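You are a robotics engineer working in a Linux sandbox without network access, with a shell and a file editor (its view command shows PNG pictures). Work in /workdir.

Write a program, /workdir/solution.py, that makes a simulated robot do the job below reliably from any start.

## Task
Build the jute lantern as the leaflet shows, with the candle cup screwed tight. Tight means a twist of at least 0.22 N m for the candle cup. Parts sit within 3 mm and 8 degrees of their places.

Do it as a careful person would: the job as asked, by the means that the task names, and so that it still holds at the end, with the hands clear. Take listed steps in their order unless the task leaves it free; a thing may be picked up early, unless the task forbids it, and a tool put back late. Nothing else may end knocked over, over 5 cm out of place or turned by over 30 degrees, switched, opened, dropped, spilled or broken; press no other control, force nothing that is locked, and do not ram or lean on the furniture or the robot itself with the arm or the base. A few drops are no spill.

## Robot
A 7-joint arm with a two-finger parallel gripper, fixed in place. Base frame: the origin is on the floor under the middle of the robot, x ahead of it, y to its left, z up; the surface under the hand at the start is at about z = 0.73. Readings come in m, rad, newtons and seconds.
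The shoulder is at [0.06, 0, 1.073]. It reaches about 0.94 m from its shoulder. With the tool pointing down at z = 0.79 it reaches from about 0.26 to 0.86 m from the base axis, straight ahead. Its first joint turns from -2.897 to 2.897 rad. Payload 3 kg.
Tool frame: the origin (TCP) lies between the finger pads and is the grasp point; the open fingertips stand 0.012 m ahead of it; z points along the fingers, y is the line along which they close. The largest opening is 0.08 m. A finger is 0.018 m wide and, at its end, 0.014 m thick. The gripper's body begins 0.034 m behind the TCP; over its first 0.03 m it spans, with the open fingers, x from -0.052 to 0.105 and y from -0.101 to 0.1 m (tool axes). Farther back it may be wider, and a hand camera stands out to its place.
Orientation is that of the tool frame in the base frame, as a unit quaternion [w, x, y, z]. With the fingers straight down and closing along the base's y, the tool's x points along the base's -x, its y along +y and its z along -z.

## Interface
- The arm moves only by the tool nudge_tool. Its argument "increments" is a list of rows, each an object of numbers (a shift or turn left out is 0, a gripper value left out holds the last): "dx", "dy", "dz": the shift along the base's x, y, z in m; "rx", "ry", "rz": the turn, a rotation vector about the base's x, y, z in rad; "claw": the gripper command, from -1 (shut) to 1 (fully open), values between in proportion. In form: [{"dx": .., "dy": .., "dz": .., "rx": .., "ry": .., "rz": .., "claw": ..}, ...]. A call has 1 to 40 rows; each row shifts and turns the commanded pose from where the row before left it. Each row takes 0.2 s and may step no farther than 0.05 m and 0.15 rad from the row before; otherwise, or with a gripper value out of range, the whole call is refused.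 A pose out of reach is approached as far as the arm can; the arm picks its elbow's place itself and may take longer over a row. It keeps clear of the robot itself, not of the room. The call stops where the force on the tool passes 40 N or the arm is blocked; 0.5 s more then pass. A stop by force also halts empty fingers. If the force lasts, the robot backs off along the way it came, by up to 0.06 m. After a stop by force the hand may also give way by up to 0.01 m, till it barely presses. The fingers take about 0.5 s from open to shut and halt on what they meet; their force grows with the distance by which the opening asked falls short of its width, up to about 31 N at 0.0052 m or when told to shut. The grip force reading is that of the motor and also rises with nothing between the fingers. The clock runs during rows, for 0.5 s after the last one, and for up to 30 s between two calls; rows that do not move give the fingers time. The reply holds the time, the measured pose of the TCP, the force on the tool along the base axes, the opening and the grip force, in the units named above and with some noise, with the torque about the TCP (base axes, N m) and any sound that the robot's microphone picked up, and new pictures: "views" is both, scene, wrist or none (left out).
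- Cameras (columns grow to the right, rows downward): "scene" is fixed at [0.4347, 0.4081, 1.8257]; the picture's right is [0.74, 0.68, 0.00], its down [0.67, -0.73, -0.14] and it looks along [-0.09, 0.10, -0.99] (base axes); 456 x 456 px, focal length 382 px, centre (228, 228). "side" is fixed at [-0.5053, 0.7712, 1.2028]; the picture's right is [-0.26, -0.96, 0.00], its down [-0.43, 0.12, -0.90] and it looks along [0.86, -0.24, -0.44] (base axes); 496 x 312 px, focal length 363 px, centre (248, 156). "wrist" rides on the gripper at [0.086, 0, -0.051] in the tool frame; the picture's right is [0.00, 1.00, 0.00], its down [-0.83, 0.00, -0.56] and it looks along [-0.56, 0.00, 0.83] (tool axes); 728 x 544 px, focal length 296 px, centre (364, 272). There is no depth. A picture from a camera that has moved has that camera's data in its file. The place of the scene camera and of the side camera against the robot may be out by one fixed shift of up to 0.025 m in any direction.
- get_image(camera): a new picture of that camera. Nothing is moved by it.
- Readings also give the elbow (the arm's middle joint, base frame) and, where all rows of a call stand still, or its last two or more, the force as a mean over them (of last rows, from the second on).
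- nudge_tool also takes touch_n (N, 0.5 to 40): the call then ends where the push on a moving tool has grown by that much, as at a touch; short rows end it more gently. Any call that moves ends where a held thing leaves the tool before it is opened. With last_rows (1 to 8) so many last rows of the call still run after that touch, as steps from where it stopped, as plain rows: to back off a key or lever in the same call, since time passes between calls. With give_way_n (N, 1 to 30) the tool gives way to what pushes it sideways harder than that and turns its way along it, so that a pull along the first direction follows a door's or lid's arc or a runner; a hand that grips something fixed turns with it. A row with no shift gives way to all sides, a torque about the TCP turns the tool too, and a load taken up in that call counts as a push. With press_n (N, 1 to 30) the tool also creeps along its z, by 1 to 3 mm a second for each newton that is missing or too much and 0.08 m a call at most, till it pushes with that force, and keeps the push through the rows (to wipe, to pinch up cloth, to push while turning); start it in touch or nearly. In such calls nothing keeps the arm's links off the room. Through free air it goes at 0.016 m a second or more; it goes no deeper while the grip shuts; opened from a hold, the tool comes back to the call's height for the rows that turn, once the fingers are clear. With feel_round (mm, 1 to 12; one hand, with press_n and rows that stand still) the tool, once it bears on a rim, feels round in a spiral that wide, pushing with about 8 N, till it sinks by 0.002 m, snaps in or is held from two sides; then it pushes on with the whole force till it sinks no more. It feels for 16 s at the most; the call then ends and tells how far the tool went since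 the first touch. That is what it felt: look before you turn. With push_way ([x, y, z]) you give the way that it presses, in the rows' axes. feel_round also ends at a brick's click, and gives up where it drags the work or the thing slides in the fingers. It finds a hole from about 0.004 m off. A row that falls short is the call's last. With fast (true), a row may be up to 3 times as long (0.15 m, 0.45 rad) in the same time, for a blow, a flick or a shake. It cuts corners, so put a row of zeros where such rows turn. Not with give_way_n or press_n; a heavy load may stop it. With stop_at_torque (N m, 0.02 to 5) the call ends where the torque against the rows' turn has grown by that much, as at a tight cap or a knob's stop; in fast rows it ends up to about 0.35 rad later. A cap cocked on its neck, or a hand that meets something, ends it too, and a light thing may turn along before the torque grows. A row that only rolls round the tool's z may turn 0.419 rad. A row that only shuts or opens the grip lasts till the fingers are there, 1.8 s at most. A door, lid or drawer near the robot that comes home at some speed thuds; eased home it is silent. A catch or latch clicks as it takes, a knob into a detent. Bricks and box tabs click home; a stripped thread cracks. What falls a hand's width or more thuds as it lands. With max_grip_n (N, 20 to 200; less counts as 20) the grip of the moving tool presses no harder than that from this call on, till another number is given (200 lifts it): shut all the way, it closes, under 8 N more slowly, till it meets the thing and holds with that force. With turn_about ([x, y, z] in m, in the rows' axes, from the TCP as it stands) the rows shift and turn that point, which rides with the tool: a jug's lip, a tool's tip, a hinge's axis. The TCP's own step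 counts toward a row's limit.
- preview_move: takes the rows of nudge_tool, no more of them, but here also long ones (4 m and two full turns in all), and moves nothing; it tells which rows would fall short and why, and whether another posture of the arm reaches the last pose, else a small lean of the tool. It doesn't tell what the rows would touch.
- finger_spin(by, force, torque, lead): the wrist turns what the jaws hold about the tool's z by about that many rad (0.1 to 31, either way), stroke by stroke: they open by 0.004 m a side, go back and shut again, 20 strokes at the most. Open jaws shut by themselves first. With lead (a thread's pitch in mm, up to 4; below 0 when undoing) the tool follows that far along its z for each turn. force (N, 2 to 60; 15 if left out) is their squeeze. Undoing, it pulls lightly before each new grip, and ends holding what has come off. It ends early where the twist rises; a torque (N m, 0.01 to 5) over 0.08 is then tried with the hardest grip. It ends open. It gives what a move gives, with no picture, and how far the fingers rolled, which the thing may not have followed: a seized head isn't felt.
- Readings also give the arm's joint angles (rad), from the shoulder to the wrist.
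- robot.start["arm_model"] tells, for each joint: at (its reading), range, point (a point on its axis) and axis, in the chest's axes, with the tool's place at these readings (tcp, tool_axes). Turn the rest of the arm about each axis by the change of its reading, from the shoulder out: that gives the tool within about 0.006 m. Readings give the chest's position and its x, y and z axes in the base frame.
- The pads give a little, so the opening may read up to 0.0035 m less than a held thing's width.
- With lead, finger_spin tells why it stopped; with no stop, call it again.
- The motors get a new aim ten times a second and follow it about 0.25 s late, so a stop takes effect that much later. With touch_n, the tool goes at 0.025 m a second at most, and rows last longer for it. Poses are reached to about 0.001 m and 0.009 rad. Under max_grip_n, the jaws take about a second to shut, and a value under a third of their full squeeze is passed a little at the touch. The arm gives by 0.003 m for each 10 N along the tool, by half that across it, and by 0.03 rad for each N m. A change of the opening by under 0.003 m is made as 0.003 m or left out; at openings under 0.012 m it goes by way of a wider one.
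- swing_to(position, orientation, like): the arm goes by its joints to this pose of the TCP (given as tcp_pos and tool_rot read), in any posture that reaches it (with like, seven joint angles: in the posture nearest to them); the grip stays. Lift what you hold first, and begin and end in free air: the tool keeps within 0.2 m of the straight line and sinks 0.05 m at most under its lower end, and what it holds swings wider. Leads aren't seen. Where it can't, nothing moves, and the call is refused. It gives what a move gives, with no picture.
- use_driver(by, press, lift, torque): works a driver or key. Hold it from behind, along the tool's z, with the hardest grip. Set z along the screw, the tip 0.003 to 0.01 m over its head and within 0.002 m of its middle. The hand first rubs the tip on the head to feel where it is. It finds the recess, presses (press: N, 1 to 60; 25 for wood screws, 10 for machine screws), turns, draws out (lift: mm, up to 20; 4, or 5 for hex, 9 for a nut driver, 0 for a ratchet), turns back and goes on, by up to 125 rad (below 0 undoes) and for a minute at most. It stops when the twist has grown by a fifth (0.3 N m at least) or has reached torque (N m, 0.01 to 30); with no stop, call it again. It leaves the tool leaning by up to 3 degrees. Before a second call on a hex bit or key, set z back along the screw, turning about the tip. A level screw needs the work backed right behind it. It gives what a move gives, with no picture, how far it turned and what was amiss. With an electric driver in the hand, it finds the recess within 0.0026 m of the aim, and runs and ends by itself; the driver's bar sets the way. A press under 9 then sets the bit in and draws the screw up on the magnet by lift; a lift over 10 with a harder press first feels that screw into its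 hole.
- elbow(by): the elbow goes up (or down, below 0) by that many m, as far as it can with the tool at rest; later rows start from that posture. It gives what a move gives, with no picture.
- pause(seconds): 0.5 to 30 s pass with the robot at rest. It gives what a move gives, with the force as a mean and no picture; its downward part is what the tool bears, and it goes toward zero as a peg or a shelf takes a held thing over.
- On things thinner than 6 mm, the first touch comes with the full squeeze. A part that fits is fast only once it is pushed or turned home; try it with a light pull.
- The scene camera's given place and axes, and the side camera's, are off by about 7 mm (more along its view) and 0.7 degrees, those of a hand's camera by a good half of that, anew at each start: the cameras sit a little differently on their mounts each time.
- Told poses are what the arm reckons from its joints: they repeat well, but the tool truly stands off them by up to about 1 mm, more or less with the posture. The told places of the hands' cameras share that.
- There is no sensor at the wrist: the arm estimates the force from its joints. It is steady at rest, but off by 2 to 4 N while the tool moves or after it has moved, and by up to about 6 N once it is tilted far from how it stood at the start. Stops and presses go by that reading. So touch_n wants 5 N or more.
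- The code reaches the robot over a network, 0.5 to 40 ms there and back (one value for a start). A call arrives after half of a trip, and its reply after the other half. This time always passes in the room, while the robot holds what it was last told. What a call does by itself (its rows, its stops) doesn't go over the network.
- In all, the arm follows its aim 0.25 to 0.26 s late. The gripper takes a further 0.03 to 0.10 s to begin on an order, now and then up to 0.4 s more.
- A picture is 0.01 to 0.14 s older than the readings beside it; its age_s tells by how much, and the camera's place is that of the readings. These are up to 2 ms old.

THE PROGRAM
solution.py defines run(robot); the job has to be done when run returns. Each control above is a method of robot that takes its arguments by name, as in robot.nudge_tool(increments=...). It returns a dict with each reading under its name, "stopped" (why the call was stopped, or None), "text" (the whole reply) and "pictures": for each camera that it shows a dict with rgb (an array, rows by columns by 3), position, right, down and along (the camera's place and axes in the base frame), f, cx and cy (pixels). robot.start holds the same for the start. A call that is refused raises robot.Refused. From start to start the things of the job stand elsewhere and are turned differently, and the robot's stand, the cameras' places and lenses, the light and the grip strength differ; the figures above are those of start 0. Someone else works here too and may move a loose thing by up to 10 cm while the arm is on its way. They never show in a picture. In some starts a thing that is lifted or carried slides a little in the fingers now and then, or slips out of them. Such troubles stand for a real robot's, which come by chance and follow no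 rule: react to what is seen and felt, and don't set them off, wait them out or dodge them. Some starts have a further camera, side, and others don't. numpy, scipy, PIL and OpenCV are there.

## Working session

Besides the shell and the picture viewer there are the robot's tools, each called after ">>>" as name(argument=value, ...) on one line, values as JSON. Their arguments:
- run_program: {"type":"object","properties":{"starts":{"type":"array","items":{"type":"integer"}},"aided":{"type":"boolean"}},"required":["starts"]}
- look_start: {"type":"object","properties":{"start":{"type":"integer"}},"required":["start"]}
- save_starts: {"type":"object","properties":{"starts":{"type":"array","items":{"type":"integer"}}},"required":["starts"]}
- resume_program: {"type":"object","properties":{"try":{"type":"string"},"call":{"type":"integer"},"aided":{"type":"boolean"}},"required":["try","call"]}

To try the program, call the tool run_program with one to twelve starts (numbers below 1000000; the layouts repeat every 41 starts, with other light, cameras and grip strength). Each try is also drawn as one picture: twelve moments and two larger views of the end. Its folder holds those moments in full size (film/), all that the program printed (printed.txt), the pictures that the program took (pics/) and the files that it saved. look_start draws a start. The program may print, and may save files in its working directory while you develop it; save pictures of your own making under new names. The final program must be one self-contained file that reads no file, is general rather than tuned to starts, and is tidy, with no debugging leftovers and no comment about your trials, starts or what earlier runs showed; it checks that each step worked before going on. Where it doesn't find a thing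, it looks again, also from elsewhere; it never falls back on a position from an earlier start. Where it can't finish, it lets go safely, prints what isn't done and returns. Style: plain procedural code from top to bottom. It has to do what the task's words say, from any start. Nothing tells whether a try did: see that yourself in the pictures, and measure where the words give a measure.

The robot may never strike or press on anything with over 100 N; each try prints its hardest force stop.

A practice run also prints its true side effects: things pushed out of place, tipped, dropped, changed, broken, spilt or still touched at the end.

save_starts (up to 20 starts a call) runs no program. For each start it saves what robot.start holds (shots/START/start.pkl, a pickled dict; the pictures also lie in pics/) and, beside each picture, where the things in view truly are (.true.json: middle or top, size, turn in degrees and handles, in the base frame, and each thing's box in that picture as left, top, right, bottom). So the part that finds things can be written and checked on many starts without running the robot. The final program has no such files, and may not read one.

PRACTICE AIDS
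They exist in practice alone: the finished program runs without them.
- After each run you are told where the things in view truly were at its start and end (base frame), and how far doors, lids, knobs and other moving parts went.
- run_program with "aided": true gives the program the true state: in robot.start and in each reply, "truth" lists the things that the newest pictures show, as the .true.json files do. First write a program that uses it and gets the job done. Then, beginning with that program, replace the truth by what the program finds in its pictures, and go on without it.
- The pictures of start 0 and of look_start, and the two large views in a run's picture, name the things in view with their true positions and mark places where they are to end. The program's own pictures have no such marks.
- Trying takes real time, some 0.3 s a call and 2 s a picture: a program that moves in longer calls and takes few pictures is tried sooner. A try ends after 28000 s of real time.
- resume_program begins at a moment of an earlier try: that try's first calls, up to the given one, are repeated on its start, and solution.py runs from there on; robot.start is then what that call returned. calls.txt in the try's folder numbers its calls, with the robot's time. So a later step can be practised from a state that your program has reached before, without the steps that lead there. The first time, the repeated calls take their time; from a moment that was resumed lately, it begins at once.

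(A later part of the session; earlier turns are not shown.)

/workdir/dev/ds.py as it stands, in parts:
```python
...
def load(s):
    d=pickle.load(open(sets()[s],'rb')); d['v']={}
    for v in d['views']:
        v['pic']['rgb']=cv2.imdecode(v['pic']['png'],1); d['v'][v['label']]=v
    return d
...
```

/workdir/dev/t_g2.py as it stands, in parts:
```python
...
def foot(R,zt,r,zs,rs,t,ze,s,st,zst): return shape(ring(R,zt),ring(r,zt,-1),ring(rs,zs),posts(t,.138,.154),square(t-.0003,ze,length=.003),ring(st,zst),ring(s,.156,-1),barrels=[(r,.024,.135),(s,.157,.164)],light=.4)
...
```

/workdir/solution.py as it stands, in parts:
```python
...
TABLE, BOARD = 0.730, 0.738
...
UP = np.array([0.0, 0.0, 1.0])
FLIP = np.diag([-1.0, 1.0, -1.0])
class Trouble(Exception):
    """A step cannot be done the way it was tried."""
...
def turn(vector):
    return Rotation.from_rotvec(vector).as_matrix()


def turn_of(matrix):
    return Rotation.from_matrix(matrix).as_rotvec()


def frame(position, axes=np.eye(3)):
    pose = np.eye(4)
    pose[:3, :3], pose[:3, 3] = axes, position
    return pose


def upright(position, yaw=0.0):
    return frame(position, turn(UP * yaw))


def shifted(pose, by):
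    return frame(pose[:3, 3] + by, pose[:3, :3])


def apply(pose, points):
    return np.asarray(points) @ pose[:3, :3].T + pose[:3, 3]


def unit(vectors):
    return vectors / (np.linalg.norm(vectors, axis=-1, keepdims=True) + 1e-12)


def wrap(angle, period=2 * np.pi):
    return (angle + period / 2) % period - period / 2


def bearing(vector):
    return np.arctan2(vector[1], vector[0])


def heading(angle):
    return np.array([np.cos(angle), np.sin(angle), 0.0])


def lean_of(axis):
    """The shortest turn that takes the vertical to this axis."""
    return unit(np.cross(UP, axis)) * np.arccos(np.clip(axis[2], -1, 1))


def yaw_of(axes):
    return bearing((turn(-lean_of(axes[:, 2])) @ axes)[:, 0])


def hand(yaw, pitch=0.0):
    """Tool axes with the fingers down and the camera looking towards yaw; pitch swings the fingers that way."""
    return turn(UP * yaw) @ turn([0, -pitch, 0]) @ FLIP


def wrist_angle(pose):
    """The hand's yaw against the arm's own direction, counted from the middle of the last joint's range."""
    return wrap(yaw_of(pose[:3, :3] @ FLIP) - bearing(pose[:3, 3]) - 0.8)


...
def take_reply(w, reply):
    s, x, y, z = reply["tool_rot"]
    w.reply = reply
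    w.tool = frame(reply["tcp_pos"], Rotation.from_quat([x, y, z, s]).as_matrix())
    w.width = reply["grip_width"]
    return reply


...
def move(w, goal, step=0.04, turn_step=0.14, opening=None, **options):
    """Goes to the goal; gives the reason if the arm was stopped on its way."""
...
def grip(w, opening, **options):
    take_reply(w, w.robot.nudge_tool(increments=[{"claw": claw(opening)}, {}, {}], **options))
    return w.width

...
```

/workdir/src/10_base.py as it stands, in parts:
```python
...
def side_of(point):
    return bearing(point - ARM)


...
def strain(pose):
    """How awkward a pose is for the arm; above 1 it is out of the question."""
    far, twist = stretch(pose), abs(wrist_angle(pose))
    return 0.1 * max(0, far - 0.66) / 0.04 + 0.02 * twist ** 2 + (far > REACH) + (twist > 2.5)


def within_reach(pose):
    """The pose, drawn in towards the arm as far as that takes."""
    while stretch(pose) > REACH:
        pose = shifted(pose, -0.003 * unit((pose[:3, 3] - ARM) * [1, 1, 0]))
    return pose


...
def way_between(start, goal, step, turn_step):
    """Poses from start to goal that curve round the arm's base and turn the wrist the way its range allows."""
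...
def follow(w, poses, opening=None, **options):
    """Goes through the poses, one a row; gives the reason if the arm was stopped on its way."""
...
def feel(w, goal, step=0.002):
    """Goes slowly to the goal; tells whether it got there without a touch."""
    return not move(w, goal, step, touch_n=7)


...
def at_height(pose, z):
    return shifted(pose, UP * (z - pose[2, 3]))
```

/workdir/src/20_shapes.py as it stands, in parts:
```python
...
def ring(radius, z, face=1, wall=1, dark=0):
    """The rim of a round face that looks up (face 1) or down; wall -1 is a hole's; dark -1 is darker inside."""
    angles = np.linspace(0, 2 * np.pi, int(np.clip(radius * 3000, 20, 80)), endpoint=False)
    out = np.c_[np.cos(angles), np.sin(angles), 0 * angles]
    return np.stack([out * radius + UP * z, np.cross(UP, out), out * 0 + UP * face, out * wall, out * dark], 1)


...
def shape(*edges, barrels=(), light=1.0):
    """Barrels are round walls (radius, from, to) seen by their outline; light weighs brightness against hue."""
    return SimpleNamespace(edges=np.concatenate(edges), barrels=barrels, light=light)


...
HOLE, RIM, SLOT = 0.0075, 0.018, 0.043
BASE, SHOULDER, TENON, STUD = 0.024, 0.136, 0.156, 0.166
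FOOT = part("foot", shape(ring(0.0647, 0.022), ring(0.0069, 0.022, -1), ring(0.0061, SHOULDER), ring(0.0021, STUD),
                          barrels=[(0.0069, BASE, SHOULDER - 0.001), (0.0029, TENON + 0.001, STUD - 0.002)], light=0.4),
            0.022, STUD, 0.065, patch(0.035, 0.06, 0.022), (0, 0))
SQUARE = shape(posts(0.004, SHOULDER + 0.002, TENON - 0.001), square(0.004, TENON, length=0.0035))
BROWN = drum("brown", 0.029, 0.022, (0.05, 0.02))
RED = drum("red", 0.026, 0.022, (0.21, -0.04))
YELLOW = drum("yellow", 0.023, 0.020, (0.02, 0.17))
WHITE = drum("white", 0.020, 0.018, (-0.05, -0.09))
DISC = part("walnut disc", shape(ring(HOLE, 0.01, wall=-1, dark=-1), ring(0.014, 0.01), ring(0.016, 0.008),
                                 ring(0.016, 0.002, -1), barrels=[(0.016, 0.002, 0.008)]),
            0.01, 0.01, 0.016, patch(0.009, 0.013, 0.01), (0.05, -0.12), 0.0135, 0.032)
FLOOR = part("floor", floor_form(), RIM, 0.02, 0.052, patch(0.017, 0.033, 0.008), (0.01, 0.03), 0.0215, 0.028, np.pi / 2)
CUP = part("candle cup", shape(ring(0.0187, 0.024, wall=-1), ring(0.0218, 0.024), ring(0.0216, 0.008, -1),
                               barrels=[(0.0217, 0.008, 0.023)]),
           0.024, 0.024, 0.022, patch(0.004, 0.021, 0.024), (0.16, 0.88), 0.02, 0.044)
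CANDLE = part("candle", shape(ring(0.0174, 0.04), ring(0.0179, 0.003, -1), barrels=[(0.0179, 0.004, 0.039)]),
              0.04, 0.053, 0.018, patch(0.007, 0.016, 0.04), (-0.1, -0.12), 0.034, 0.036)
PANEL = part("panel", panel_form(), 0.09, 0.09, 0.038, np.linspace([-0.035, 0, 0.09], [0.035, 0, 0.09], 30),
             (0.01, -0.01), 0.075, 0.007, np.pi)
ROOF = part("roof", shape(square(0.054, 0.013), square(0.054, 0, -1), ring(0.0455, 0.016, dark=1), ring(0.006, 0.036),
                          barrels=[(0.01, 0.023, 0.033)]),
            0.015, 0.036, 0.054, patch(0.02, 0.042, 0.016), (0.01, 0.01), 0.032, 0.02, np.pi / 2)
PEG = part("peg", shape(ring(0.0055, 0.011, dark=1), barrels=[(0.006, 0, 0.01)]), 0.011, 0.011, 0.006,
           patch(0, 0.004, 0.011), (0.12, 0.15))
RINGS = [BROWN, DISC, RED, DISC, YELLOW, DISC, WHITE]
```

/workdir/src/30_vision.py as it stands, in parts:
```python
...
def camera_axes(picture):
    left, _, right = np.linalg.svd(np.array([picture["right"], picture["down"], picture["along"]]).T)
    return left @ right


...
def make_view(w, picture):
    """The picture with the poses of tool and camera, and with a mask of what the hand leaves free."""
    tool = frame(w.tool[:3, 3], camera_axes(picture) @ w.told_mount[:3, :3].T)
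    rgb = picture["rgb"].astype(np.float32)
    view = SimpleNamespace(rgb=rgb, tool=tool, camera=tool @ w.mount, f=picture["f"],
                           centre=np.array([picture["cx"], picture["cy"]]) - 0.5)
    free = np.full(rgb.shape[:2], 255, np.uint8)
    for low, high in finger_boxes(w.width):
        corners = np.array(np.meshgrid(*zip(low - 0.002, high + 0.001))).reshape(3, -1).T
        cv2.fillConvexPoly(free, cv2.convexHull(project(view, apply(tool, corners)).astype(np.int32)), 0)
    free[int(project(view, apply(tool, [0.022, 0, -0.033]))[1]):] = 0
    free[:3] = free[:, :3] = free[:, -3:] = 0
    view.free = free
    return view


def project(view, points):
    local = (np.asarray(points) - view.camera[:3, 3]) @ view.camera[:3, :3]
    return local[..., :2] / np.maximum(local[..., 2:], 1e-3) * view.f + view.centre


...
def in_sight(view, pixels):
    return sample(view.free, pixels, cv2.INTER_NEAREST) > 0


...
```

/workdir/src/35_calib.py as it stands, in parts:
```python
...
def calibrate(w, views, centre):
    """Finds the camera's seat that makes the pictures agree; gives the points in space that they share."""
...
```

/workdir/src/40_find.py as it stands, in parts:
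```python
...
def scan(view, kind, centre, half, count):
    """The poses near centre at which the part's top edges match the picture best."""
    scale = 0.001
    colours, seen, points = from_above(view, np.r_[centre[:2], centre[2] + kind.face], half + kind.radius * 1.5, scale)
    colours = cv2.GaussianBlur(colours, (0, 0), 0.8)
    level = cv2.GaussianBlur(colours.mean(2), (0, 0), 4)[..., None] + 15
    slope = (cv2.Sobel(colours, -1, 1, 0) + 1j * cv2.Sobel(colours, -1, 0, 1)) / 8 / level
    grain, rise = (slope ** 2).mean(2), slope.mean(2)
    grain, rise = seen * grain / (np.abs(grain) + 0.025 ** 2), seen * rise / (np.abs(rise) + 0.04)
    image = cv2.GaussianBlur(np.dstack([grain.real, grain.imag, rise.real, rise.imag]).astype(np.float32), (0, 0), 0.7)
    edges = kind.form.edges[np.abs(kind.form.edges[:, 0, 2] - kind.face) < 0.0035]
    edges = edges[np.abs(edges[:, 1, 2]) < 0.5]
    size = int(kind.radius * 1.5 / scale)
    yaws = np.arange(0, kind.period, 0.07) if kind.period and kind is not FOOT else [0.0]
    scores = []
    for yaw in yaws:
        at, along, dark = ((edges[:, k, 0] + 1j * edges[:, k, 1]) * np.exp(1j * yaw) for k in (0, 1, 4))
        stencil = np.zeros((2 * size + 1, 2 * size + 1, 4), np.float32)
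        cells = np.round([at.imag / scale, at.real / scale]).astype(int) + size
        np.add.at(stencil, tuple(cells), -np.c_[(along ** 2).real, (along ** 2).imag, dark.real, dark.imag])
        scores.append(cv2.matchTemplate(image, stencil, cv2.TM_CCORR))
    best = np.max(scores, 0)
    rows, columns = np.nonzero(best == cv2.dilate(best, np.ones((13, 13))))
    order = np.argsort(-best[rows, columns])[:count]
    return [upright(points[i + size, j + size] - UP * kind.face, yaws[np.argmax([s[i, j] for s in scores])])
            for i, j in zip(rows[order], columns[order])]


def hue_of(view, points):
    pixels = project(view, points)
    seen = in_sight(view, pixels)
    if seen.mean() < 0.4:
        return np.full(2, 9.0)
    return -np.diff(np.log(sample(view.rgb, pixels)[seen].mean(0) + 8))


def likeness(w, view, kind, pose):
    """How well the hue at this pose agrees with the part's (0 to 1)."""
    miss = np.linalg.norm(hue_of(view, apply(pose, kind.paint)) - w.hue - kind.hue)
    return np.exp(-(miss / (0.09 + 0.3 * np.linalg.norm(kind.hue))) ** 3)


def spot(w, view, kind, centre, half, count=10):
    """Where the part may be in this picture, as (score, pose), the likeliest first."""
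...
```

View /workdir/v/a.png

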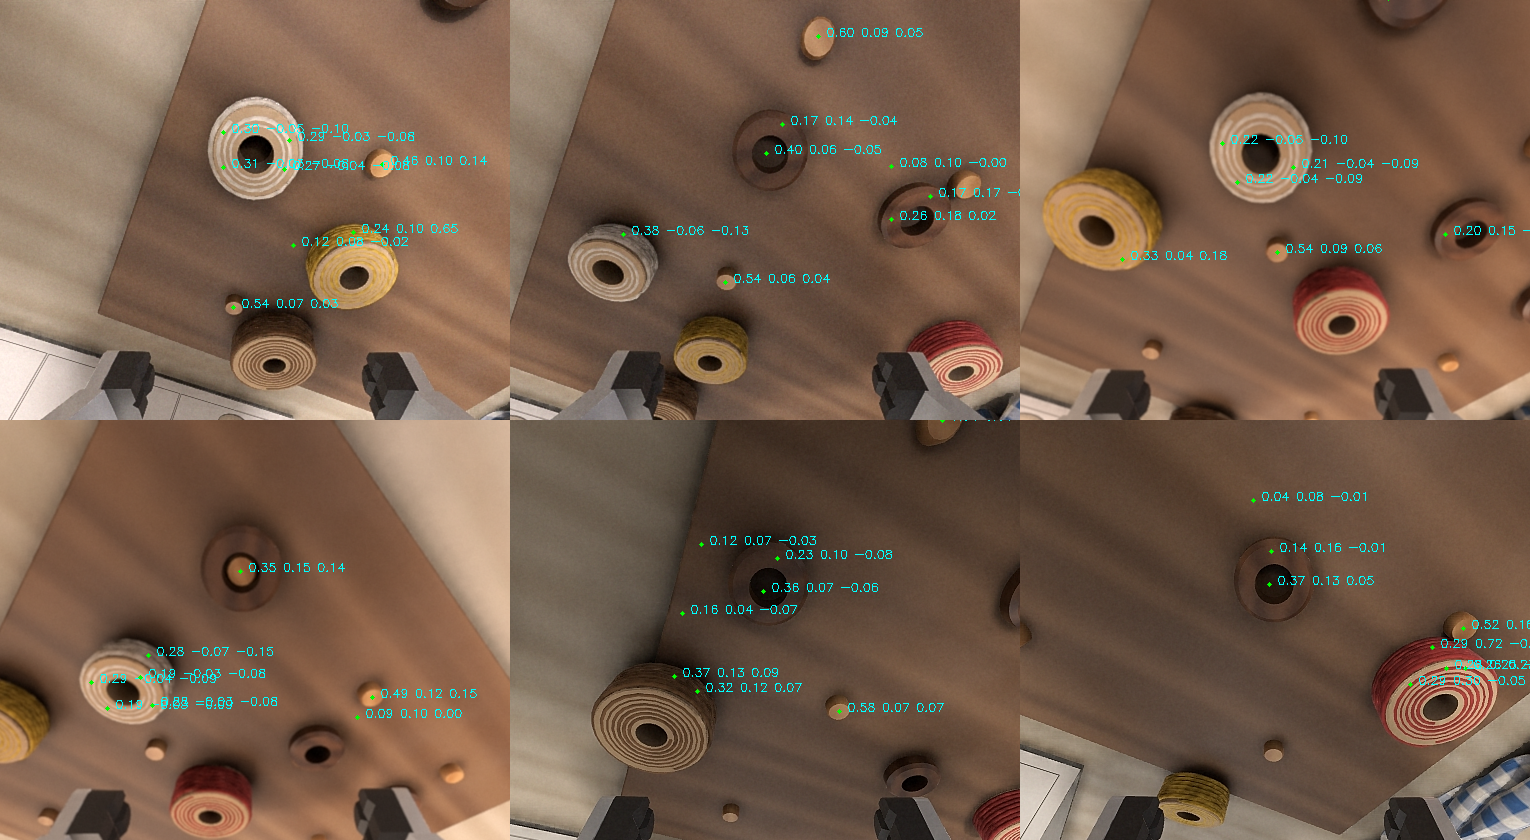

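```bash
cd /workdir; sed -i 's/patch(0, 0.004, 0.011), (0.12, 0.15))/patch(0, 0.004, 0.011), (0.1, 0.08))/' src/20_shapes.py
cat > src/25_clear.py <<'E'


# ---------------------------------------------------------------- keeping the hand clear

BODY = np.array([[[-0.022, -0.103, -0.11], [0.022, 0.103, -0.034]], [[-0.033, -0.103, -0.11], [0.033, 0.103, -0.053]],
                 [[-0.055, -0.03, -0.11], [0.0, 0.03, -0.046]], [[0.072, -0.018, -0.11], [0.109, 0.018, -0.04]],
                 [[0.03, -0.018, -0.11], [0.072, 0.018, -0.063]], [[-0.062, -0.062, -0.3], [0.062, 0.062, -0.1]]])


def finger_boxes(opening):
    """The fingers as boxes (low corner, high corner) in the tool's frame."""
    boxes = []
    for half, outer, low, high in ((0.009, 0.014, -0.008, 0.012), (0.0105, 0.021, -0.02, -0.008),
                                   (0.0105, 0.028, -0.036, -0.02)):
        boxes.append([[-half, opening / 2, low], [half, opening / 2 + outer, high]])
        boxes.append([[-half, -opening / 2 - outer, low], [half, -opening / 2, high]])
    return np.array(boxes)


def corners(low, high):
    return np.array(np.meshgrid(*zip(low, high))).reshape(3, -1).T


def thing(kind, pose):
    return SimpleNamespace(kind=kind, pose=pose)


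def bulk(item):
    """Points all over a thing, down to the table."""
    points = apply(item.pose, np.r_[item.kind.form.edges[::2, 0], item.kind.paint[::3], [UP * item.kind.height]])
    if item.kind is FOOT:
        points = np.r_[points, apply(item.pose, ring(0.007, STUD)[::4, 0])]
    points = np.concatenate([points - UP * drop for drop in np.arange(0, points[:, 2].max() - TABLE, 0.012)])
    points = points[points[:, 2] > TABLE]
    return points[np.unique((points / 0.004).round(), axis=0, return_index=True)[1]]


def obstacles(w, near, but=None):
    """Points on everything known that stands near this place."""
    items = [thing(FOOT, w.foot)] + built(w) + w.loose + w.fixed
    points = np.concatenate([w.leaflet] + [bulk(item) for item in items if item is not but
                                           and np.hypot(*(item.pose[:2, 3] - near[:2])) < 0.3])
    return points[np.hypot(*(points[:, :2] - near[:2]).T) < 0.22]


def built(w):
    """The parts that are on the lantern, with their poses in the room."""
    return [thing(item.kind, w.foot @ item.pose) for item in w.built]


def clearance(tool, opening, points):
    """The smallest gap between the hand and the points; below 0 they are inside it."""
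    local = apply(np.linalg.inv(tool), points).astype(np.float32)
    boxes = np.r_[BODY, finger_boxes(opening)].astype(np.float32)
    local = local[(np.abs(local - [0.025, 0, -0.14]) < [0.11, 0.125, 0.175]).all(1)]
    return np.maximum(boxes[:, :1] - local, local - boxes[:, 1:]).max(2).min(initial=0.02)


def lifted_clear(w, pose, opening):
    """The pose, within reach and raised until the hand is clear of everything."""
    points = obstacles(w, pose[:3, 3])
    while clearance(within_reach(pose), opening, points) < 0.012:
        pose = shifted(pose, UP * 0.005)
    return within_reach(pose)


def go(w, goal, **options):
    if move(w, goal, **options):
        raise Trouble("the arm met something on its way")


def travel(w, goal, opening=None):
    """Goes to the goal: straight if that is near and free, else up, over everything and down."""
    way = way_between(w.tool, goal, 0.01, 0.1)
    points = obstacles(w, goal[:3, 3]) if len(way) < 12 and not w.held else None
    if points is None or min(clearance(pose, max(opening or 0, w.width), points) for pose in way) < 0.008:
        top = max([TABLE + STUD] + [item.pose[2, 3] + item.kind.height for item in built(w)])
        hang = max(0.02, w.tool[2, 3] - (w.tool @ w.held.pose)[2, 3]) if w.held else 0.02
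        height = max(top + hang + 0.025, min(w.tool[2, 3], goal[2, 3]))
        if w.tool[2, 3] < height - 0.002:
            go(w, within_reach(at_height(w.tool, height)), step=0.025)
        go(w, within_reach(at_height(goal, max(height, goal[2, 3]))), opening=opening)
        mend_posture(w)
    go(w, goal, step=0.025, opening=opening)


def mend_posture(w):
    """Brings the elbow back on top if it has wandered to the side."""
    joints = w.reply["joint angles"]
    if abs(joints[2]) > 0.5 and not w.held:
        side = side_of(w.tool[:3, 3])
        like = [side, joints[1] * np.cos(joints[2]), 0.0, joints[3], 0.0, joints[5], -0.8 - wrist_angle(w.tool)]
        go(w, within_reach(at_height(w.tool, max(w.tool[2, 3], 1.08))))
        try:
            take_reply(w, w.robot.swing_to(position=w.reply["tcp_pos"], orientation=w.reply["tool_rot"],
                                           like=[float(angle) for angle in like]))
        except w.robot.Refused:
            take_reply(w, w.robot.elbow(by=0.2))
E
python - <<'E'
s=open('/workdir/src/30_vision.py').read()
s=s.replace('''    free = np.full(rgb.shape[:2], 255, np.uint8)
    for low, high in finger_boxes(w.width):
        corners = np.array(np.meshgrid(*zip(low - 0.002, high + 0.001))).reshape(3, -1).T
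        cv2.fillConvexPoly(free, cv2.convexHull(project(view, apply(tool, corners)).astype(np.int32)), 0)
    free[int(project(view, apply(tool, [0.022, 0, -0.033]))[1]):] = 0
    free[:3] = free[:, :3] = free[:, -3:] = 0
    view.free = free
    return view
''','''    view.free = np.zeros(rgb.shape[:2], np.uint8)
    view.free[3:int(project(view, apply(tool, [0.022, 0, -0.033]))[1]), 3:-3] = 255
    for low, high in finger_boxes(w.width):
        cover(view, apply(tool, corners(low - 0.002, high + 0.001)))
    return view


def cover(view, points):
    """Takes the area that these points span out of the picture's mask."""
    if apply(np.linalg.inv(view.camera), points)[:, 2].min() > 0.005:
        hull = cv2.convexHull(project(view, points).round().astype(np.int32))
        cv2.fillConvexPoly(view.free, hull, 0)
        cv2.polylines(view.free, [hull], True, 0, 7)


def without(view, items):
    """A copy of the view in which these things are masked out."""
    view = SimpleNamespace(**{**vars(view), "free": view.free.copy()})
    for item in items:
        cover(view, apply(item.pose, np.r_[item.kind.form.edges[:, 0], [UP * item.kind.height]]))
    return view
''')
open('/workdir/src/30_vision.py','w').write(s)
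s=open('/workdir/src/40_find.py').read()
s=s.replace("if kind.period and kind is not FOOT else [0.0]","if kind.period else [0.0]")
open('/workdir/src/40_find.py','w').write(s)
E
cat > src/50_survey.py <<'E'


def look_down(w, point, turn_by, height=0.34):
    """A picture from high over the point, with the hand turned by about this much against the arm."""
    poses = []
    for yaw in side_of(point) + turn_by + np.array([0.0, 0.5, -0.5, 1.0]):
        axes = hand(yaw, -0.45)
        poses.append(frame(point * [1, 1, 0] + UP * (TABLE + height) - 0.04 * heading(yaw) - axes @ w.mount[:3, 3], axes))
    pose = next((pose for pose in poses if strain(pose) < 1), poses[0])
    travel(w, lifted_clear(w, pose, 0.08), 0.08)
    return snap(w)


def below(view):
    return view.camera[:3, 3] * [1, 1, 0] + UP * TABLE


def find_foot(w):
    """Looks for the round foot with its orange rod, first in the middle of the scene camera's view."""
    scene = w.robot.start["pictures"]["scene"]
    eye, along = np.array(scene["position"]), np.array(scene["along"])
    middle = eye + along * (TABLE - eye[2]) / along[2]
    for aside, turn_by in ((0, 0.0), (0, 1.6), (0.2, 0.8), (-0.2, 0.8), (0, 2.8)):
        view = look_down(w, middle + aside * heading(side_of(middle) + np.pi / 2), turn_by, 0.42)
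        found = []
        for pose in scan(view, FOOT, below(view), 0.3, 12):
            pose, edges = fit([view], FOOT.form, pose, [0.004, 0.004, 0.005, 0, 0, 0], (4, 3, 2, 2))
            hue = hue_of(view, apply(pose, FOOT.paint))
            rod = hue_of(view, apply(pose, np.linspace(UP * 0.04, UP * 0.13, 20))) - hue
            if np.linalg.norm(rod - [0.14, 0.18]) < 0.13 and np.linalg.norm(hue - [0.17, 0.25]) < 0.25:
                found.append((edges, pose, hue))
        if found:
            _, pose, w.hue = max(found, key=lambda entry: entry[0])
            w.foot = at_height(pose, TABLE)
            return view
    raise Trouble("the lantern's foot is nowhere to be seen")


def get_bearings(w):
    """Finds the foot, the camera's exact seat and the leaflet."""
    views = [find_foot(w)]
    centre, side = w.foot[:3, 3], side_of(w.foot[:3, 3])
    for aside, turn_by in ((0.18, 0.0), (-0.18, 0.6)):
        views.append(look_down(w, centre + aside * heading(side + np.pi / 2), turn_by))
    for turn_by, back, rise in ((-1, 0.05, 0.06), (0, 0, 0.04), (1, 0.05, 0.06), (1.9, 0, 0.04), (2.8, 0.05, 0.06)):
        pose = frame(centre + UP * (STUD + rise) + back * heading(side + turn_by), hand(side + turn_by))
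        travel(w, lifted_clear(w, pose, 0.08), 0.08)
        views.append(snap(w))
    points = calibrate(w, views, centre + UP * 0.02)
    w.foot, edges = fit(views[3:], FOOT.form, w.foot, [0.01, 0.01, 0.0005, 0, 0, 0], (12, 8, 5, 3, 2, 1.5, 1))
    if edges < 0.15:
        raise Trouble("the foot is not where it seemed to be")
    find_leaflet(w, points)


def find_leaflet(w, points):
    """Fits the leaflet's slope to the points that stand high behind the foot; it also tells how the table runs."""
    w.depth = heading(side_of(w.foot[:3, 3]))
    points = points[(points[:, 2] > TABLE + 0.04) & (points[:, 2] < TABLE + 0.3) & ((points - w.foot[:3, 3]) @ w.depth > 0.1)]
    best, dice = points[:0], np.random.default_rng(0)
    for _ in range(400 * (len(points) > 30)):
        a, b, c = dice.choice(points, 3)
        normal = unit(np.cross(b - a, c - a))
        flat = points[np.abs((points - a) @ normal) < 0.004]
        if 0.25 < abs(normal[2]) < 0.8 and len(flat) > len(best):
            best = flat
    if len(best) > 25:
        normal = np.linalg.svd(best - best.mean(0), full_matrices=False)[2][2]
        w.depth = unit(-normal * [1, 1, 0] * np.sign(normal[2]))
        along = np.cross(UP, w.depth)
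        rise = np.cross(along, normal) / np.cross(along, normal)[2]
        low, high = np.percentile((best - best.mean(0)) @ along, [1, 99])
        w.leaflet = np.array([best.mean(0) + along * u + rise * (z - best[:, 2].mean())
                              for u in np.arange(low - 0.07, high + 0.07, 0.012) for z in np.arange(TABLE, 1.0, 0.01)])


def judge(w, views, kind, pose):
    """Fits a part to all the pictures that show it: its score and its pose."""
    rim = apply(pose, kind.form.edges[::4, 0])
    views = [view for view in views if np.hypot(*(below(view) - pose[:3, 3])[:2]) < 0.3
             and in_sight(view, project(view, rim)).mean() > 0.8]
    if not views:
        return 0.0, pose
    pose, edges = fit(views, kind.form, pose, [0.003, 0.003, 0.002, 0.03, 0.03, 0.05 * bool(kind.period)], (2, 1.5, 1))
    stands = TABLE - 0.004 < pose[2, 3] < BOARD + 0.012
    return edges * stands * max(likeness(w, view, kind, pose) for view in views) * (1 if len(views) > 1 else 0.7), pose


def overlap(first, second):
    """Whether two things would have to stand in each other's place."""
    spots = [apply(item.pose, item.kind.paint[::3] if item.kind is PANEL else [[0, 0, 0]]) for item in (first, second)]
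    room = sum(0.004 if item.kind is PANEL else item.kind.radius for item in (first, second))
    return np.linalg.norm(spots[0][:, None, :2] - spots[1][:, :2], axis=2).min() < room - 0.004


def survey(w, wanted):
    """Looks over both boards, then farther and from other sides, until the wanted part is among those found."""
    along = np.cross(UP, w.depth)
    kinds = [kind for kind in (FLOOR, ROOF, RED, YELLOW, CUP, CANDLE, WHITE, BROWN, PANEL, DISC) if to_do(w, kind)]
    views, found = [], {kind.name: [] for kind in kinds}
    for stops in (((-0.37, 0, 0.8), (-0.24, 0, 2.4), (0.24, 0, 0.8), (0.37, 0, 2.4)),
                  ((0.3, 0.08, 2.9), (0.3, -0.1, 0), (0, -0.1, 1.6), (-0.3, -0.1, 0), (-0.3, 0.08, 2.9)),
                  ((-0.55, 0, 1.6), (0, 0.08, 2.9), (0.55, 0, 1.6))):
        for aside, back, turn_by in stops:
            view = look_down(w, w.foot[:3, 3] + aside * along + back * w.depth, turn_by)
            views.append(without(view, built(w)))
            for kind in kinds:
                found[kind.name] += [pose for score, pose in spot(w, views[-1], kind, below(view) + UP * (BOARD - TABLE),
                                                                  0.23, 8 + 3 * to_do(w, kind)) if score > 0.15]
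        w.loose = []
        for kind in kinds:
            judged = sorted((judge(w, views, kind, pose) for pose in found[kind.name]), key=lambda entry: -entry[0])
            for score, pose in judged:
                item = thing(kind, pose)
                taken = [thing(FOOT, w.foot)] + w.loose + [other for other in w.mistaken if other.kind is kind]
                if (score > 0.2 and sum(other.kind is kind for other in w.loose) < to_do(w, kind)
                        and not any(overlap(item, other) for other in taken)):
                    w.loose.append(item)
        if any(item.kind is wanted for item in w.loose):
            return
    w.mistaken = []
    raise Trouble(f"no {wanted.name} is to be seen")


def to_do(w, kind):
    return sum(other is kind for other in w.plan[len(w.built):])
E
cat > src/60_pick.py <<'E'


# ---------------------------------------------------------------- taking a part

def plan_grip(w, item):
    """The way to hold a part that leaves the hand the most room: the tool's pose in the part's frame, and the opening."""
    kind, best = item.kind, (-9, None, None)
    points = obstacles(w, item.pose[:3, 3], but=item)
    yaws = np.arange(0, 6.28, {PANEL.name: np.pi, FLOOR.name: np.pi / 4}.get(kind.name, np.pi / 12))
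    for pitch in (0, 0.2, -0.2, 0.35, -0.35, 0.5, -0.5, 0.65, -0.65):
        for yaw in yaws:
            axes = hand(yaw, pitch)
            hold = frame(UP * (kind.grip - 0.008 + 0.009 * abs(np.sin(pitch))) - 0.008 * axes[:, 2], axes)
            tool = item.pose @ hold
            cost = strain(tool) + 0.5 * abs(pitch) + (kind is CUP and pitch != 0)
            for spare in (0.008,) if kind is FLOOR else (0.016, 0.008):
                if 0.6 - cost > best[0]:
                    room = min(clearance(tool, kind.width + spare, points), 0.01)
                    score = 50 * room + 100 * min(room, 0.002) - 0.2 + 6 * spare - cost
                    best = max(best, (score, hold, kind.width + spare), key=lambda entry: entry[0])
    if best[0] < -1.2:
        raise Trouble(f"the hand has no room to take the {kind.name}")
    return best[1:]


def from_behind(tool, top, rise):
    """The tool's pose from which the camera sees this point from nearly straight above."""
    way = unit(tool[:3, 0] * [1, 1, 0])
    camera = top + UP * rise + 0.02 * way
    return frame(camera - tool[:3, :3] @ [0.086, 0, -0.052], tool[:3, :3])


def examine(w, item):
    """Measures a part from close by, and the pegs round it. Ends just over it; gives the grip and its opening."""
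    kind = item.kind
    hold, opening = plan_grip(w, item)
    pose = from_behind(item.pose @ hold, item.pose[:3, 3] + UP * kind.face, 0.09 + kind.radius)
    travel(w, lifted_clear(w, pose, 0.08), 0.08)
    first = snap(w)
    found = spot(w, first, kind, item.pose[:3, 3], 0.02, 3)
    if not found or found[0][0] < 0.15:
        w.mistaken.append(item)
        raise Trouble(f"the {kind.name} is not where it was seen")
    item.pose = found[0][1]
    bare = without(first, w.loose)
    pegs = spot(w, bare, PEG, at_height(item.pose, BOARD)[:3, 3], kind.radius + 0.04, 8)
    w.fixed += [thing(PEG, pose) for score, pose in pegs if score > 0.3]
    hold, opening = plan_grip(w, item)
    travel(w, lifted_clear(w, shifted(item.pose @ hold, UP * (kind.height - kind.grip + 0.035)), opening), opening)
    slack = [0.003, 0.003, 0.003, 0.05, 0.05, 0.05 * bool(kind.period)]
    item.pose, edges = fit([first, snap(w)], kind.form, item.pose, slack, (6, 4, 3, 2, 1.5, 1, 1))
    if edges < 0.2:
        w.mistaken.append(item)
        raise Trouble(f"the {kind.name} does not look right from close by")
    if np.linalg.norm(lean_of(item.pose[:3, 2])) < 0.04:
        pivot = apply(item.pose, UP * kind.face)
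        item.pose = upright(pivot - UP * kind.face, yaw_of(item.pose[:3, :3]))
    return hold, opening


def pick(w, kind):
    """Takes a part of this kind and lifts it off its place."""
    if not any(item.kind is kind for item in w.loose):
        survey(w, kind)
    item = next(item for item in w.loose if item.kind is kind)
    hold, opening = examine(w, item)
    goal = item.pose @ hold
    go(w, shifted(goal, UP * (kind.height - kind.grip + 0.02)), step=0.01)
    if not (feel(w, shifted(goal, UP * 0.005), 0.003) and feel(w, goal)) and w.tool[2, 3] > goal[2, 3] + 0.0025:
        w.fixed += [thing(PEG, frame(apply(w.tool, [0, side * (opening / 2 + 0.007), 0.012]) - UP * PEG.height))
                    for side in (-1, 1)]
        raise Trouble(f"the fingers touched something beside the {kind.name}")
    before = np.linalg.inv(w.tool) @ item.pose
    if abs(grip(w, max(0.0, kind.width - kind.give)) - kind.width + 0.003) > 0.0045 or w.reply["finger_force"] < 3:
        grip(w, opening)
        raise Trouble(f"the fingers did not close on the {kind.name}")
    w.loose.remove(item)
    before[1, 3] -= apply(before, UP * (kind.grip - 0.005))[1]
    w.held = SimpleNamespace(kind=kind, pose=before, width=w.width, opening=opening, home=item.pose)
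    go(w, shifted(w.tool, UP * 0.025), step=0.005)


def check_grip(w, view):
    """Measures how the part sits in the fingers, and searches for it there if it has slid."""
    held, kind = w.held, w.held.kind
    slack = [0.002, 0.002, 0.002, 0.03, 0.03, 0.03 * bool(kind.period)]
    pose, edges = fit([view], kind.form, view.tool @ held.pose, slack, (5, 3, 2, 1.5, 1, 1))
    if edges < 0.4:
        for down in np.arange(0.002, 0.013, 0.0025):
            for ahead, tilt in ((0, 0), (0.003, 0), (-0.003, 0), (0, 0.1), (0, -0.1)):
                guess = view.tool @ frame([ahead, 0, down], turn([0, tilt, 0])) @ held.pose
                guess, more = fit([view], kind.form, guess, slack, (5, 3, 2, 1.5, 1, 1))
                if more > edges + 0.03:
                    pose, edges = guess, more
    if edges < 0.2:
        raise Trouble(f"the {kind.name} sits badly in the fingers")
    seen = np.linalg.inv(view.tool) @ pose
    twist = turn_of(seen[:3, :3] @ held.pose[:3, :3].T)
    slide = apply(seen, UP * kind.face) - apply(held.pose, UP * kind.face)
    if np.linalg.norm(slide) < 0.002 and np.linalg.norm(twist[:2]) < 0.04:
        axes = turn(twist * [kind is PANEL, 0, 1]) @ held.pose[:3, :3]
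        seen = frame(apply(held.pose, UP * kind.face) + slide * [0, 1, 0] - axes[:, 2] * kind.face, axes)
    held.pose = seen


def let_go(w):
    """Opens the fingers and draws the hand off upwards."""
    held, w.held = w.held, None
    grip(w, held.opening)
    go(w, shifted(w.tool, UP * (held.kind.height - held.kind.grip + 0.03)), step=0.01)


def put_back(w):
    """Sets the held part down where it was taken from."""
    goal = w.held.home @ np.linalg.inv(w.held.pose)
    travel(w, shifted(goal, UP * 0.03))
    feel(w, shifted(goal, -UP * 0.003))
    w.loose.append(thing(w.held.kind, w.held.home))
    let_go(w)
E
cat > src/70_place.py <<'E'


# ---------------------------------------------------------------- putting a part on the lantern

def locate(w, views):
    """Measures where the lantern stands: by its floor once that is on, before by its rod and top ring."""
    parts = built(w)
    views = [without(view, parts[len(RINGS) + 1:] + ([thing(w.held.kind, view.tool @ w.held.pose)] if w.held else []))
             for view in views]
    if len(parts) > len(RINGS):
        seat = w.built[len(RINGS)].pose
        pose, edges = fit(views, FLOOR.form, w.foot @ seat, [0.002, 0.002, 0.001, 0.003, 0.003, 0.02], (5, 3, 2, 1.5, 1, 1))
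        pose = pose @ np.linalg.inv(seat)
    else:
        stack = BASE + sum(item.kind.height for item in parts)
        rod = [(0.0069, stack + 0.002, SHOULDER - 0.001)] * 2 * (stack < SHOULDER - 0.01)
        form = shape(ring(0.0647, 0.022)[::4], ring(0.0021, STUD), ring(0.0061, SHOULDER), light=0.4,
                     barrels=rod + [(0.0029, TENON + 0.001, STUD - 0.002)] * 4)
        pose, edges = fit(views, form, w.foot, [0.002, 0.002, 0.001, 0.002, 0.002, 0], (5, 3, 2, 1.5, 1, 1))
    if edges < 0.2:
        raise Trouble("the lantern is not where it was")
    w.foot = pose


def measure_tenon(w):
    """Turns the foot's frame so that it is square with the tenon."""
    top, side, views = apply(w.foot, UP * TENON), side_of(w.foot[:3, 3]), []
    for yaw in side + np.array([-0.3, 0.1, 0.5, 0.9, 1.3]):
        travel(w, frame(top + 0.04 * heading(yaw) + UP * 0.002, hand(yaw)), 0.08)
        views.append(snap(w))
    locate(w, views)
    w.foot = max((fit(views, SQUARE, w.foot @ upright([0, 0, 0], yaw), [0.0002, 0.0002, 0.0002, 0, 0, 0.1], (2, 1.5, 1, 1))
                  for yaw in np.arange(0, np.pi / 2, 0.13)), key=lambda entry: entry[1])[0]


def line_up(w, seats, gap):
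    """Brings the held part over the handiest of its seats (poses in the foot's frame) and measures both.

    Gives that seat; the part ends gap over it.
    """
    def tool_for(seat):
        return w.foot @ seat @ np.linalg.inv(w.held.pose)

    seat = min(seats, key=lambda seat: strain(tool_for(seat)))
    over = shifted(tool_for(seat), UP * gap)
    travel(w, within_reach(shifted(over, -0.06 * unit(over[:3, 0] * [1, 1, 0]))))
    first = snap(w)
    go(w, over, step=0.015)
    second = snap(w)
    check_grip(w, second)
    locate(w, [first, second])
    go(w, shifted(tool_for(seat), UP * gap), step=0.005)
    return seat, tool_for(seat)


def spiral(count, spacing):
    """Level shifts that cover a spot evenly, from its middle outwards."""
    return [heading(2.4 * k) * spacing * 0.56 * np.sqrt(k + 1) * (k > 0) for k in range(count)]


def insert(w, goal, mouth, depth, tries):
    """Lowers the tool to the goal; where the part catches, it rises a little and tries the next of these changes.

    The part may catch from mouth over the goal on, and is in when it is less than depth over it.
    """
    go(w, shifted(goal, UP * (mouth + 0.006)), step=0.005)
    for change in tries:
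        aim = frame(goal[:3, 3] + change[:3, 3], change[:3, :3] @ goal[:3, :3])
        move(w, at_height(aim, max(w.tool[2, 3] + 0.002, goal[2, 3] + mouth + 0.002)), 0.002)
        if feel(w, aim, 0.0012) or w.tool[2, 3] < goal[2, 3] + depth:
            return
    raise Trouble(f"the {w.held.kind.name} does not go in")


def confirm(w, kind, seat, tolerance=0.0025):
    """Looks whether the part is on its seat, and counts it as built."""
    pose = w.foot @ seat
    top = apply(pose, UP * kind.face)
    travel(w, lifted_clear(w, from_behind(frame(top, hand(yaw_of(w.tool[:3, :3] @ FLIP))), top, 0.12), 0.08), 0.08)
    view = snap(w)
    found, edges = fit([view], kind.form, pose, [0.002, 0.002, 0.002, 0.02, 0.02, 0.03 * bool(kind.period)], (4, 3, 2, 1.5, 1))
    if edges < 0.2 or np.linalg.norm(apply(found, UP * kind.face) - top) > tolerance:
        raise Trouble(f"the {kind.name} is not on its seat")
    w.built.append(thing(kind, seat))


def turns(position, count):
    return [upright(position, 2 * np.pi * k / count) for k in range(count)]


def thread_ring(w, kind):
    """Takes a drum or disc as far down the rod as the hand can follow, and lets it slide home."""
    pick(w, kind)
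    height = BASE + sum(item.kind.height for item in w.built)
    seat, goal = line_up(w, turns(UP * height, 16), STUD - height + 0.03)
    lowest = max(goal[2, 3], apply(w.foot, UP * STUD)[2] - 0.03)
    mouth = goal[2, 3] + SHOULDER - height - lowest
    go(w, shifted(goal, UP * (STUD - height + 0.004)), step=0.005)
    if not feel(w, at_height(goal, lowest + mouth + 0.006)):
        raise Trouble(f"the {kind.name} caught on the top of the rod")
    insert(w, at_height(goal, lowest), mouth, mouth - 0.005, [frame(shift) for shift in spiral(12, 0.0012)])
    let_go(w)
    confirm(w, kind, seat, 0.004)


def fit_floor(w, kind):
    measure_tenon(w)
    pick(w, kind)
    seat, goal = line_up(w, turns(UP * SHOULDER, 4), 0.06)
    go(w, shifted(goal, UP * (STUD - SHOULDER + 0.004)), step=0.005)
    tries = [upright(shift, yaw) for yaw in (0, 0.06, -0.06) for shift in spiral(12, 0.0006)]
    insert(w, shifted(goal, -UP * 0.002), TENON - SHOULDER + 0.002, 0.005, tries)
    let_go(w)
    confirm(w, kind, seat)


def screw_cup(w, kind):
    pick(w, kind)
    seat, goal = line_up(w, turns(UP * TENON, 16), 0.05)
    go(w, shifted(goal, UP * 0.016), step=0.005)
    feel(w, shifted(goal, UP * 0.004), 0.001)
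    follow(w, [w.tool] * 5, press_n=6)
    held, w.held = w.held, None
    for _ in range(8):
        if take_reply(w, w.robot.finger_spin(by=6.3, force=20, torque=0.3, lead=1.0))["stopped"]:
            break
    w.held = held
    let_go(w)
    confirm(w, kind, seat)


def set_candle(w, kind):
    pick(w, kind)
    seat, goal = line_up(w, turns(UP * (TENON + 0.0115), 16), 0.04)
    insert(w, shifted(goal, -UP * 0.003), 0.016, 0.007, [frame(shift) for shift in spiral(15, 0.001)])
    let_go(w)
    confirm(w, kind, seat)


def set_panel(w, kind):
    pick(w, kind)
    side = (0, 2, 1, 3)[4 - to_do(w, PANEL)] * np.pi / 2
    place = heading(side) * SLOT + UP * (SHOULDER + 0.0055)
    seat, goal = line_up(w, [upright(place, side + way * np.pi / 2) for way in (-1, 1)], 0.1)
    insert(w, shifted(goal, -UP * 0.003), 0.016, 0.007, [frame(shift) for shift in spiral(25, 0.0007)])
    let_go(w)
    confirm(w, kind, seat, 0.004)


def set_roof(w, kind):
    pick(w, kind)
    seat, goal = line_up(w, turns(UP * (SHOULDER + 0.0955 - 0.008), 4), 0.04)
    insert(w, shifted(goal, -UP * 0.003), 0.012, 0.007, [frame(shift) for shift in spiral(12, 0.002)])
    let_go(w)
    confirm(w, kind, seat)
E
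cat > src/90_run.py <<'E'


# ---------------------------------------------------------------- the job

STEPS = ([(kind, thread_ring) for kind in RINGS] + [(FLOOR, fit_floor), (CUP, screw_cup), (CANDLE, set_candle)]
         + [(PANEL, set_panel)] * 4 + [(ROOF, set_roof)])


def begin(robot):
    w = SimpleNamespace(robot=robot, plan=[kind for kind, _ in STEPS], held=None, built=[], loose=[], fixed=[],
                        mistaken=[], leaflet=np.zeros((0, 3)), foot=frame([0, 0, 0]))
    picture = take_reply(w, robot.start)["pictures"]["wrist"]
    w.mount = w.told_mount = np.linalg.inv(w.tool) @ frame(picture["position"], camera_axes(picture))
    return w


def run(robot):
    w = begin(robot)
    get_bearings(w)
    build(w)


def build(w):
    while len(w.built) < len(STEPS):
        kind, step = STEPS[len(w.built)]
        step(w, kind)
E
cat > dev/debug.py <<'E'


# ================================================================ development hooks
import pickle, base64, time, zlib, traceback
np.set_printoptions(suppress=True, linewidth=200, precision=4)
D = SimpleNamespace(calls=0, views=[], log=open('log.txt', 'w'), truth={}, fits=[], t0=time.time())
KINDS = {k.name: k for k in (FOOT, BROWN, RED, YELLOW, WHITE, DISC, FLOOR, CUP, CANDLE, PANEL, ROOF, PEG)}
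def mm(v): return np.round(np.array(v) * 1000, 1).tolist()
def log(*a):
    print(f'[{D.calls} v{len(D.views)}]', *a, file=D.log); D.log.flush()
class P(pickle.Pickler):
    def persistent_id(s, o):
        if isinstance(o, SimpleNamespace) and hasattr(o, 'paint') and KINDS.get(o.name) is o: return o.name
class U(pickle.Unpickler):
    def persistent_load(s, n): return KINDS[n]
def dumps(o):
    import io; b = io.BytesIO(); P(b).dump(o); return b.getvalue()
def loads(b):
    import io; return U(io.BytesIO(b)).load()
def state(w): return dumps({k: v for k, v in vars(w).items() if k not in ('robot', 'reply')})
class Counting:
    def __init__(s, r): s.r = r; s.start = r.start; s.Refused = r.Refused
    def __getattr__(s, n):
        f = getattr(s.r, n)
        def g(**k):
            D.calls += 1; r = f(**k)
            if r.get('heard'): log('HEARD', r['heard'])
            if n != 'nudge_tool' and 'tcp_pos' in r: log(n, k, r['stopped'], r['tcp_pos'], r.get('fingers rolled'), np.round(r['joint angles'], 2))
            elif r['stopped']: log('  stop', r['stopped'][:42], r['tcp_pos'], r['force'], r['grip_width'])
            if r.get('truth') and r.get('pictures'): D.truth = r['truth']['things'] if isinstance(r['truth'], dict) else r['truth']
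            return r
        return g
_snap = snap
def snap(w):
    v = _snap(w)
    D.views.append(dict(jpg=cv2.imencode('.png', v.rgb.astype(np.uint8))[1], tool=v.tool, camera=v.camera, f=v.f, centre=v.centre,
                        free=cv2.imencode('.png', v.free)[1], width=w.width, by=traceback.extract_stack()[-2].name, state=state(w), truth=D.truth, call=D.calls))
    return v
_fit = fit
def fit(*a, **k):
    r = _fit(*a, **k); D.fits.append(r); return r
def near(name, p):
    T = [t for t in D.truth if name.split()[-1] in t['name']]
    if not T: return None
    t = min(T, key=lambda t: np.hypot(*(np.array(t['centre'][:2]) - p[:2])))
    return t
def err(kind, pose):
    c = apply(pose, UP * kind.height / 2); t = near(kind.name, c)
    if not t: return ''
    return 'err %s yaw %.1f' % (mm(c - t['centre']), np.degrees(wrap(yaw_of(pose[:3, :3]) - np.radians(t['yaw']), kind.period or 1e-9)))
def hook(name, after=None, before=None):
    f = globals()[name]
    def g(w, *a, **k):
        b = before(w, *a) if before else None
        try: r = f(w, *a, **k)
        except Trouble as e:
            log('TROUBLE in', name, e, 'last fit', round(D.fits[-1][1], 2) if D.fits else ''); raise
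        if after: log(name, after(w, r, b, *a))
        return r
    globals()[name] = g
E_ = lambda: 'e=%.2f' % D.fits[-1][1]
hook('get_bearings', lambda w, r, b: f"{E_()} foot {mm(w.foot[:3,3])} mount {mm((np.linalg.inv(w.told_mount)@w.mount)[:3,3])} depth {np.degrees(bearing(w.depth)):.1f} leaflet {len(w.leaflet)}")
hook('survey', lambda w, r, b, k: ' '.join(f"{i.kind.name.split()[0] if 'drum' in i.kind.name else i.kind.name.split()[-1]}{np.round(i.pose[:3,3],3).tolist()}" for i in w.loose))
hook('examine', lambda w, r, b, i: f"{i.kind.name} {E_()} at {mm(i.pose[:3,3])} lean {np.degrees(np.linalg.norm(lean_of(i.pose[:3,2]))):.1f} {err(i.kind,i.pose)} pitch {np.degrees(np.arccos(-r[0][2,2])):.0f} open {r[1]:.3f} wrist {wrist_angle(w.tool):.1f} room {mm(clearance(i.pose@r[0],r[1],obstacles(w,i.pose[:3,3],but=i)))}")
hook('pick', lambda w, r, b, k: f"width {mm(w.width)} f {w.reply['finger_force']} inhand {mm(w.held.pose[:3,3])} j {np.round(w.reply['joint angles'],1)}")
def _cg(w, r, b, v):
    best = max(D.fits[b[1]:], key=lambda e: e[1]); s = np.linalg.inv(v.tool) @ best[0]; k = w.held.kind
    return f"e={best[1]:.2f} n={len(D.fits)-b[1]} slide {mm(apply(s,UP*k.face)-apply(b[0],UP*k.face))} twist {np.degrees(turn_of(s[:3,:3]@b[0][:3,:3].T)).round(1)} {err(k,v.tool@w.held.pose)}"
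hook('check_grip', _cg, lambda w, v: (w.held.pose.copy(), len(D.fits)))
hook('locate', lambda w, r, b, v: f"{E_()} top {mm(apply(w.foot,UP*TENON))} moved {mm(apply(w.foot,UP*TENON)-apply(b,UP*TENON))} yaw {np.degrees(yaw_of(w.foot[:3,:3])):.1f} lean {np.degrees(lean_of(w.foot[:3,2])[:2]).round(2)}", lambda w, v: w.foot.copy())
hook('measure_tenon', lambda w, r, b: f"yaw {np.degrees(yaw_of(w.foot[:3,:3])):.1f} true {(near('foot',w.foot[:3,3]) or {}).get('yaw')}")
hook('insert', lambda w, r, b, g, *a: f"calls {D.calls-b} off {mm(w.tool[:3,3]-g[:3,3])} F {w.reply['force']}", lambda w, *a: D.calls)
hook('confirm', lambda w, r, b, k, s, *a: f"{k.name} {E_()} off {mm(apply(D.fits[-1][0],UP*k.face)-apply(w.foot@s,UP*k.face))} {err(k,w.foot@s)} t={w.reply['t']:.0f} real={time.time()-D.t0:.0f}")
STATES = {}
def _step(f):
    def g(w, kind):
        STATES[D.calls] = state(w); log('=====', len(w.built), kind.name); return f(w, kind)
    return g
STEPS = [(k, _step(f)) for k, f in STEPS]
_run = run
def run(robot):
    robot = Counting(robot)
    try:
        if 'RESUME' in globals():
            D.calls = RESUME[0]; w = SimpleNamespace(**loads(zlib.decompress(base64.b64decode(RESUME[1]))), robot=robot); take_reply(w, robot.start)
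            globals().get('experiment', build)(w)
        else: _run(robot)
    except Exception: print(traceback.format_exc()[-900:]); log(traceback.format_exc())
    finally: pickle.dump(dict(views=D.views, states=STATES), open('dev.pkl', 'wb'))
E
cat > build.sh <<'E'
#!/bin/bash
# build.sh            dev build
# build.sh final      clean build
# build.sh RUN CALL [experiment.py]   dev build that resumes
cd /workdir
if [ "$1" = final ]; then cat src/*.py > solution.py; exit; fi
cat src/*.py dev/debug.py > solution.py
if [ -n "$2" ]; then python - "$1" "$2" >> solution.py <<'P'
import pickle,sys,base64,zlib
d=pickle.load(open(sys.argv[1]+'/dev.pkl','rb')); c=int(sys.argv[2])
s=d['states'].get(c) or [v for v in d['views'] if v['call']==c][0]['state']
print('RESUME=(%d,%r)'%(c,base64.b64encode(zlib.compress(s)).decode()))
P
fi
if [ -n "$3" ]; then cat $3 >> solution.py; fi
E
chmod +x build.sh; ./build.sh; python -m pyflakes solution.py 2>/dev/null | head; python -c "import solution"
```

```text
(no output)
```

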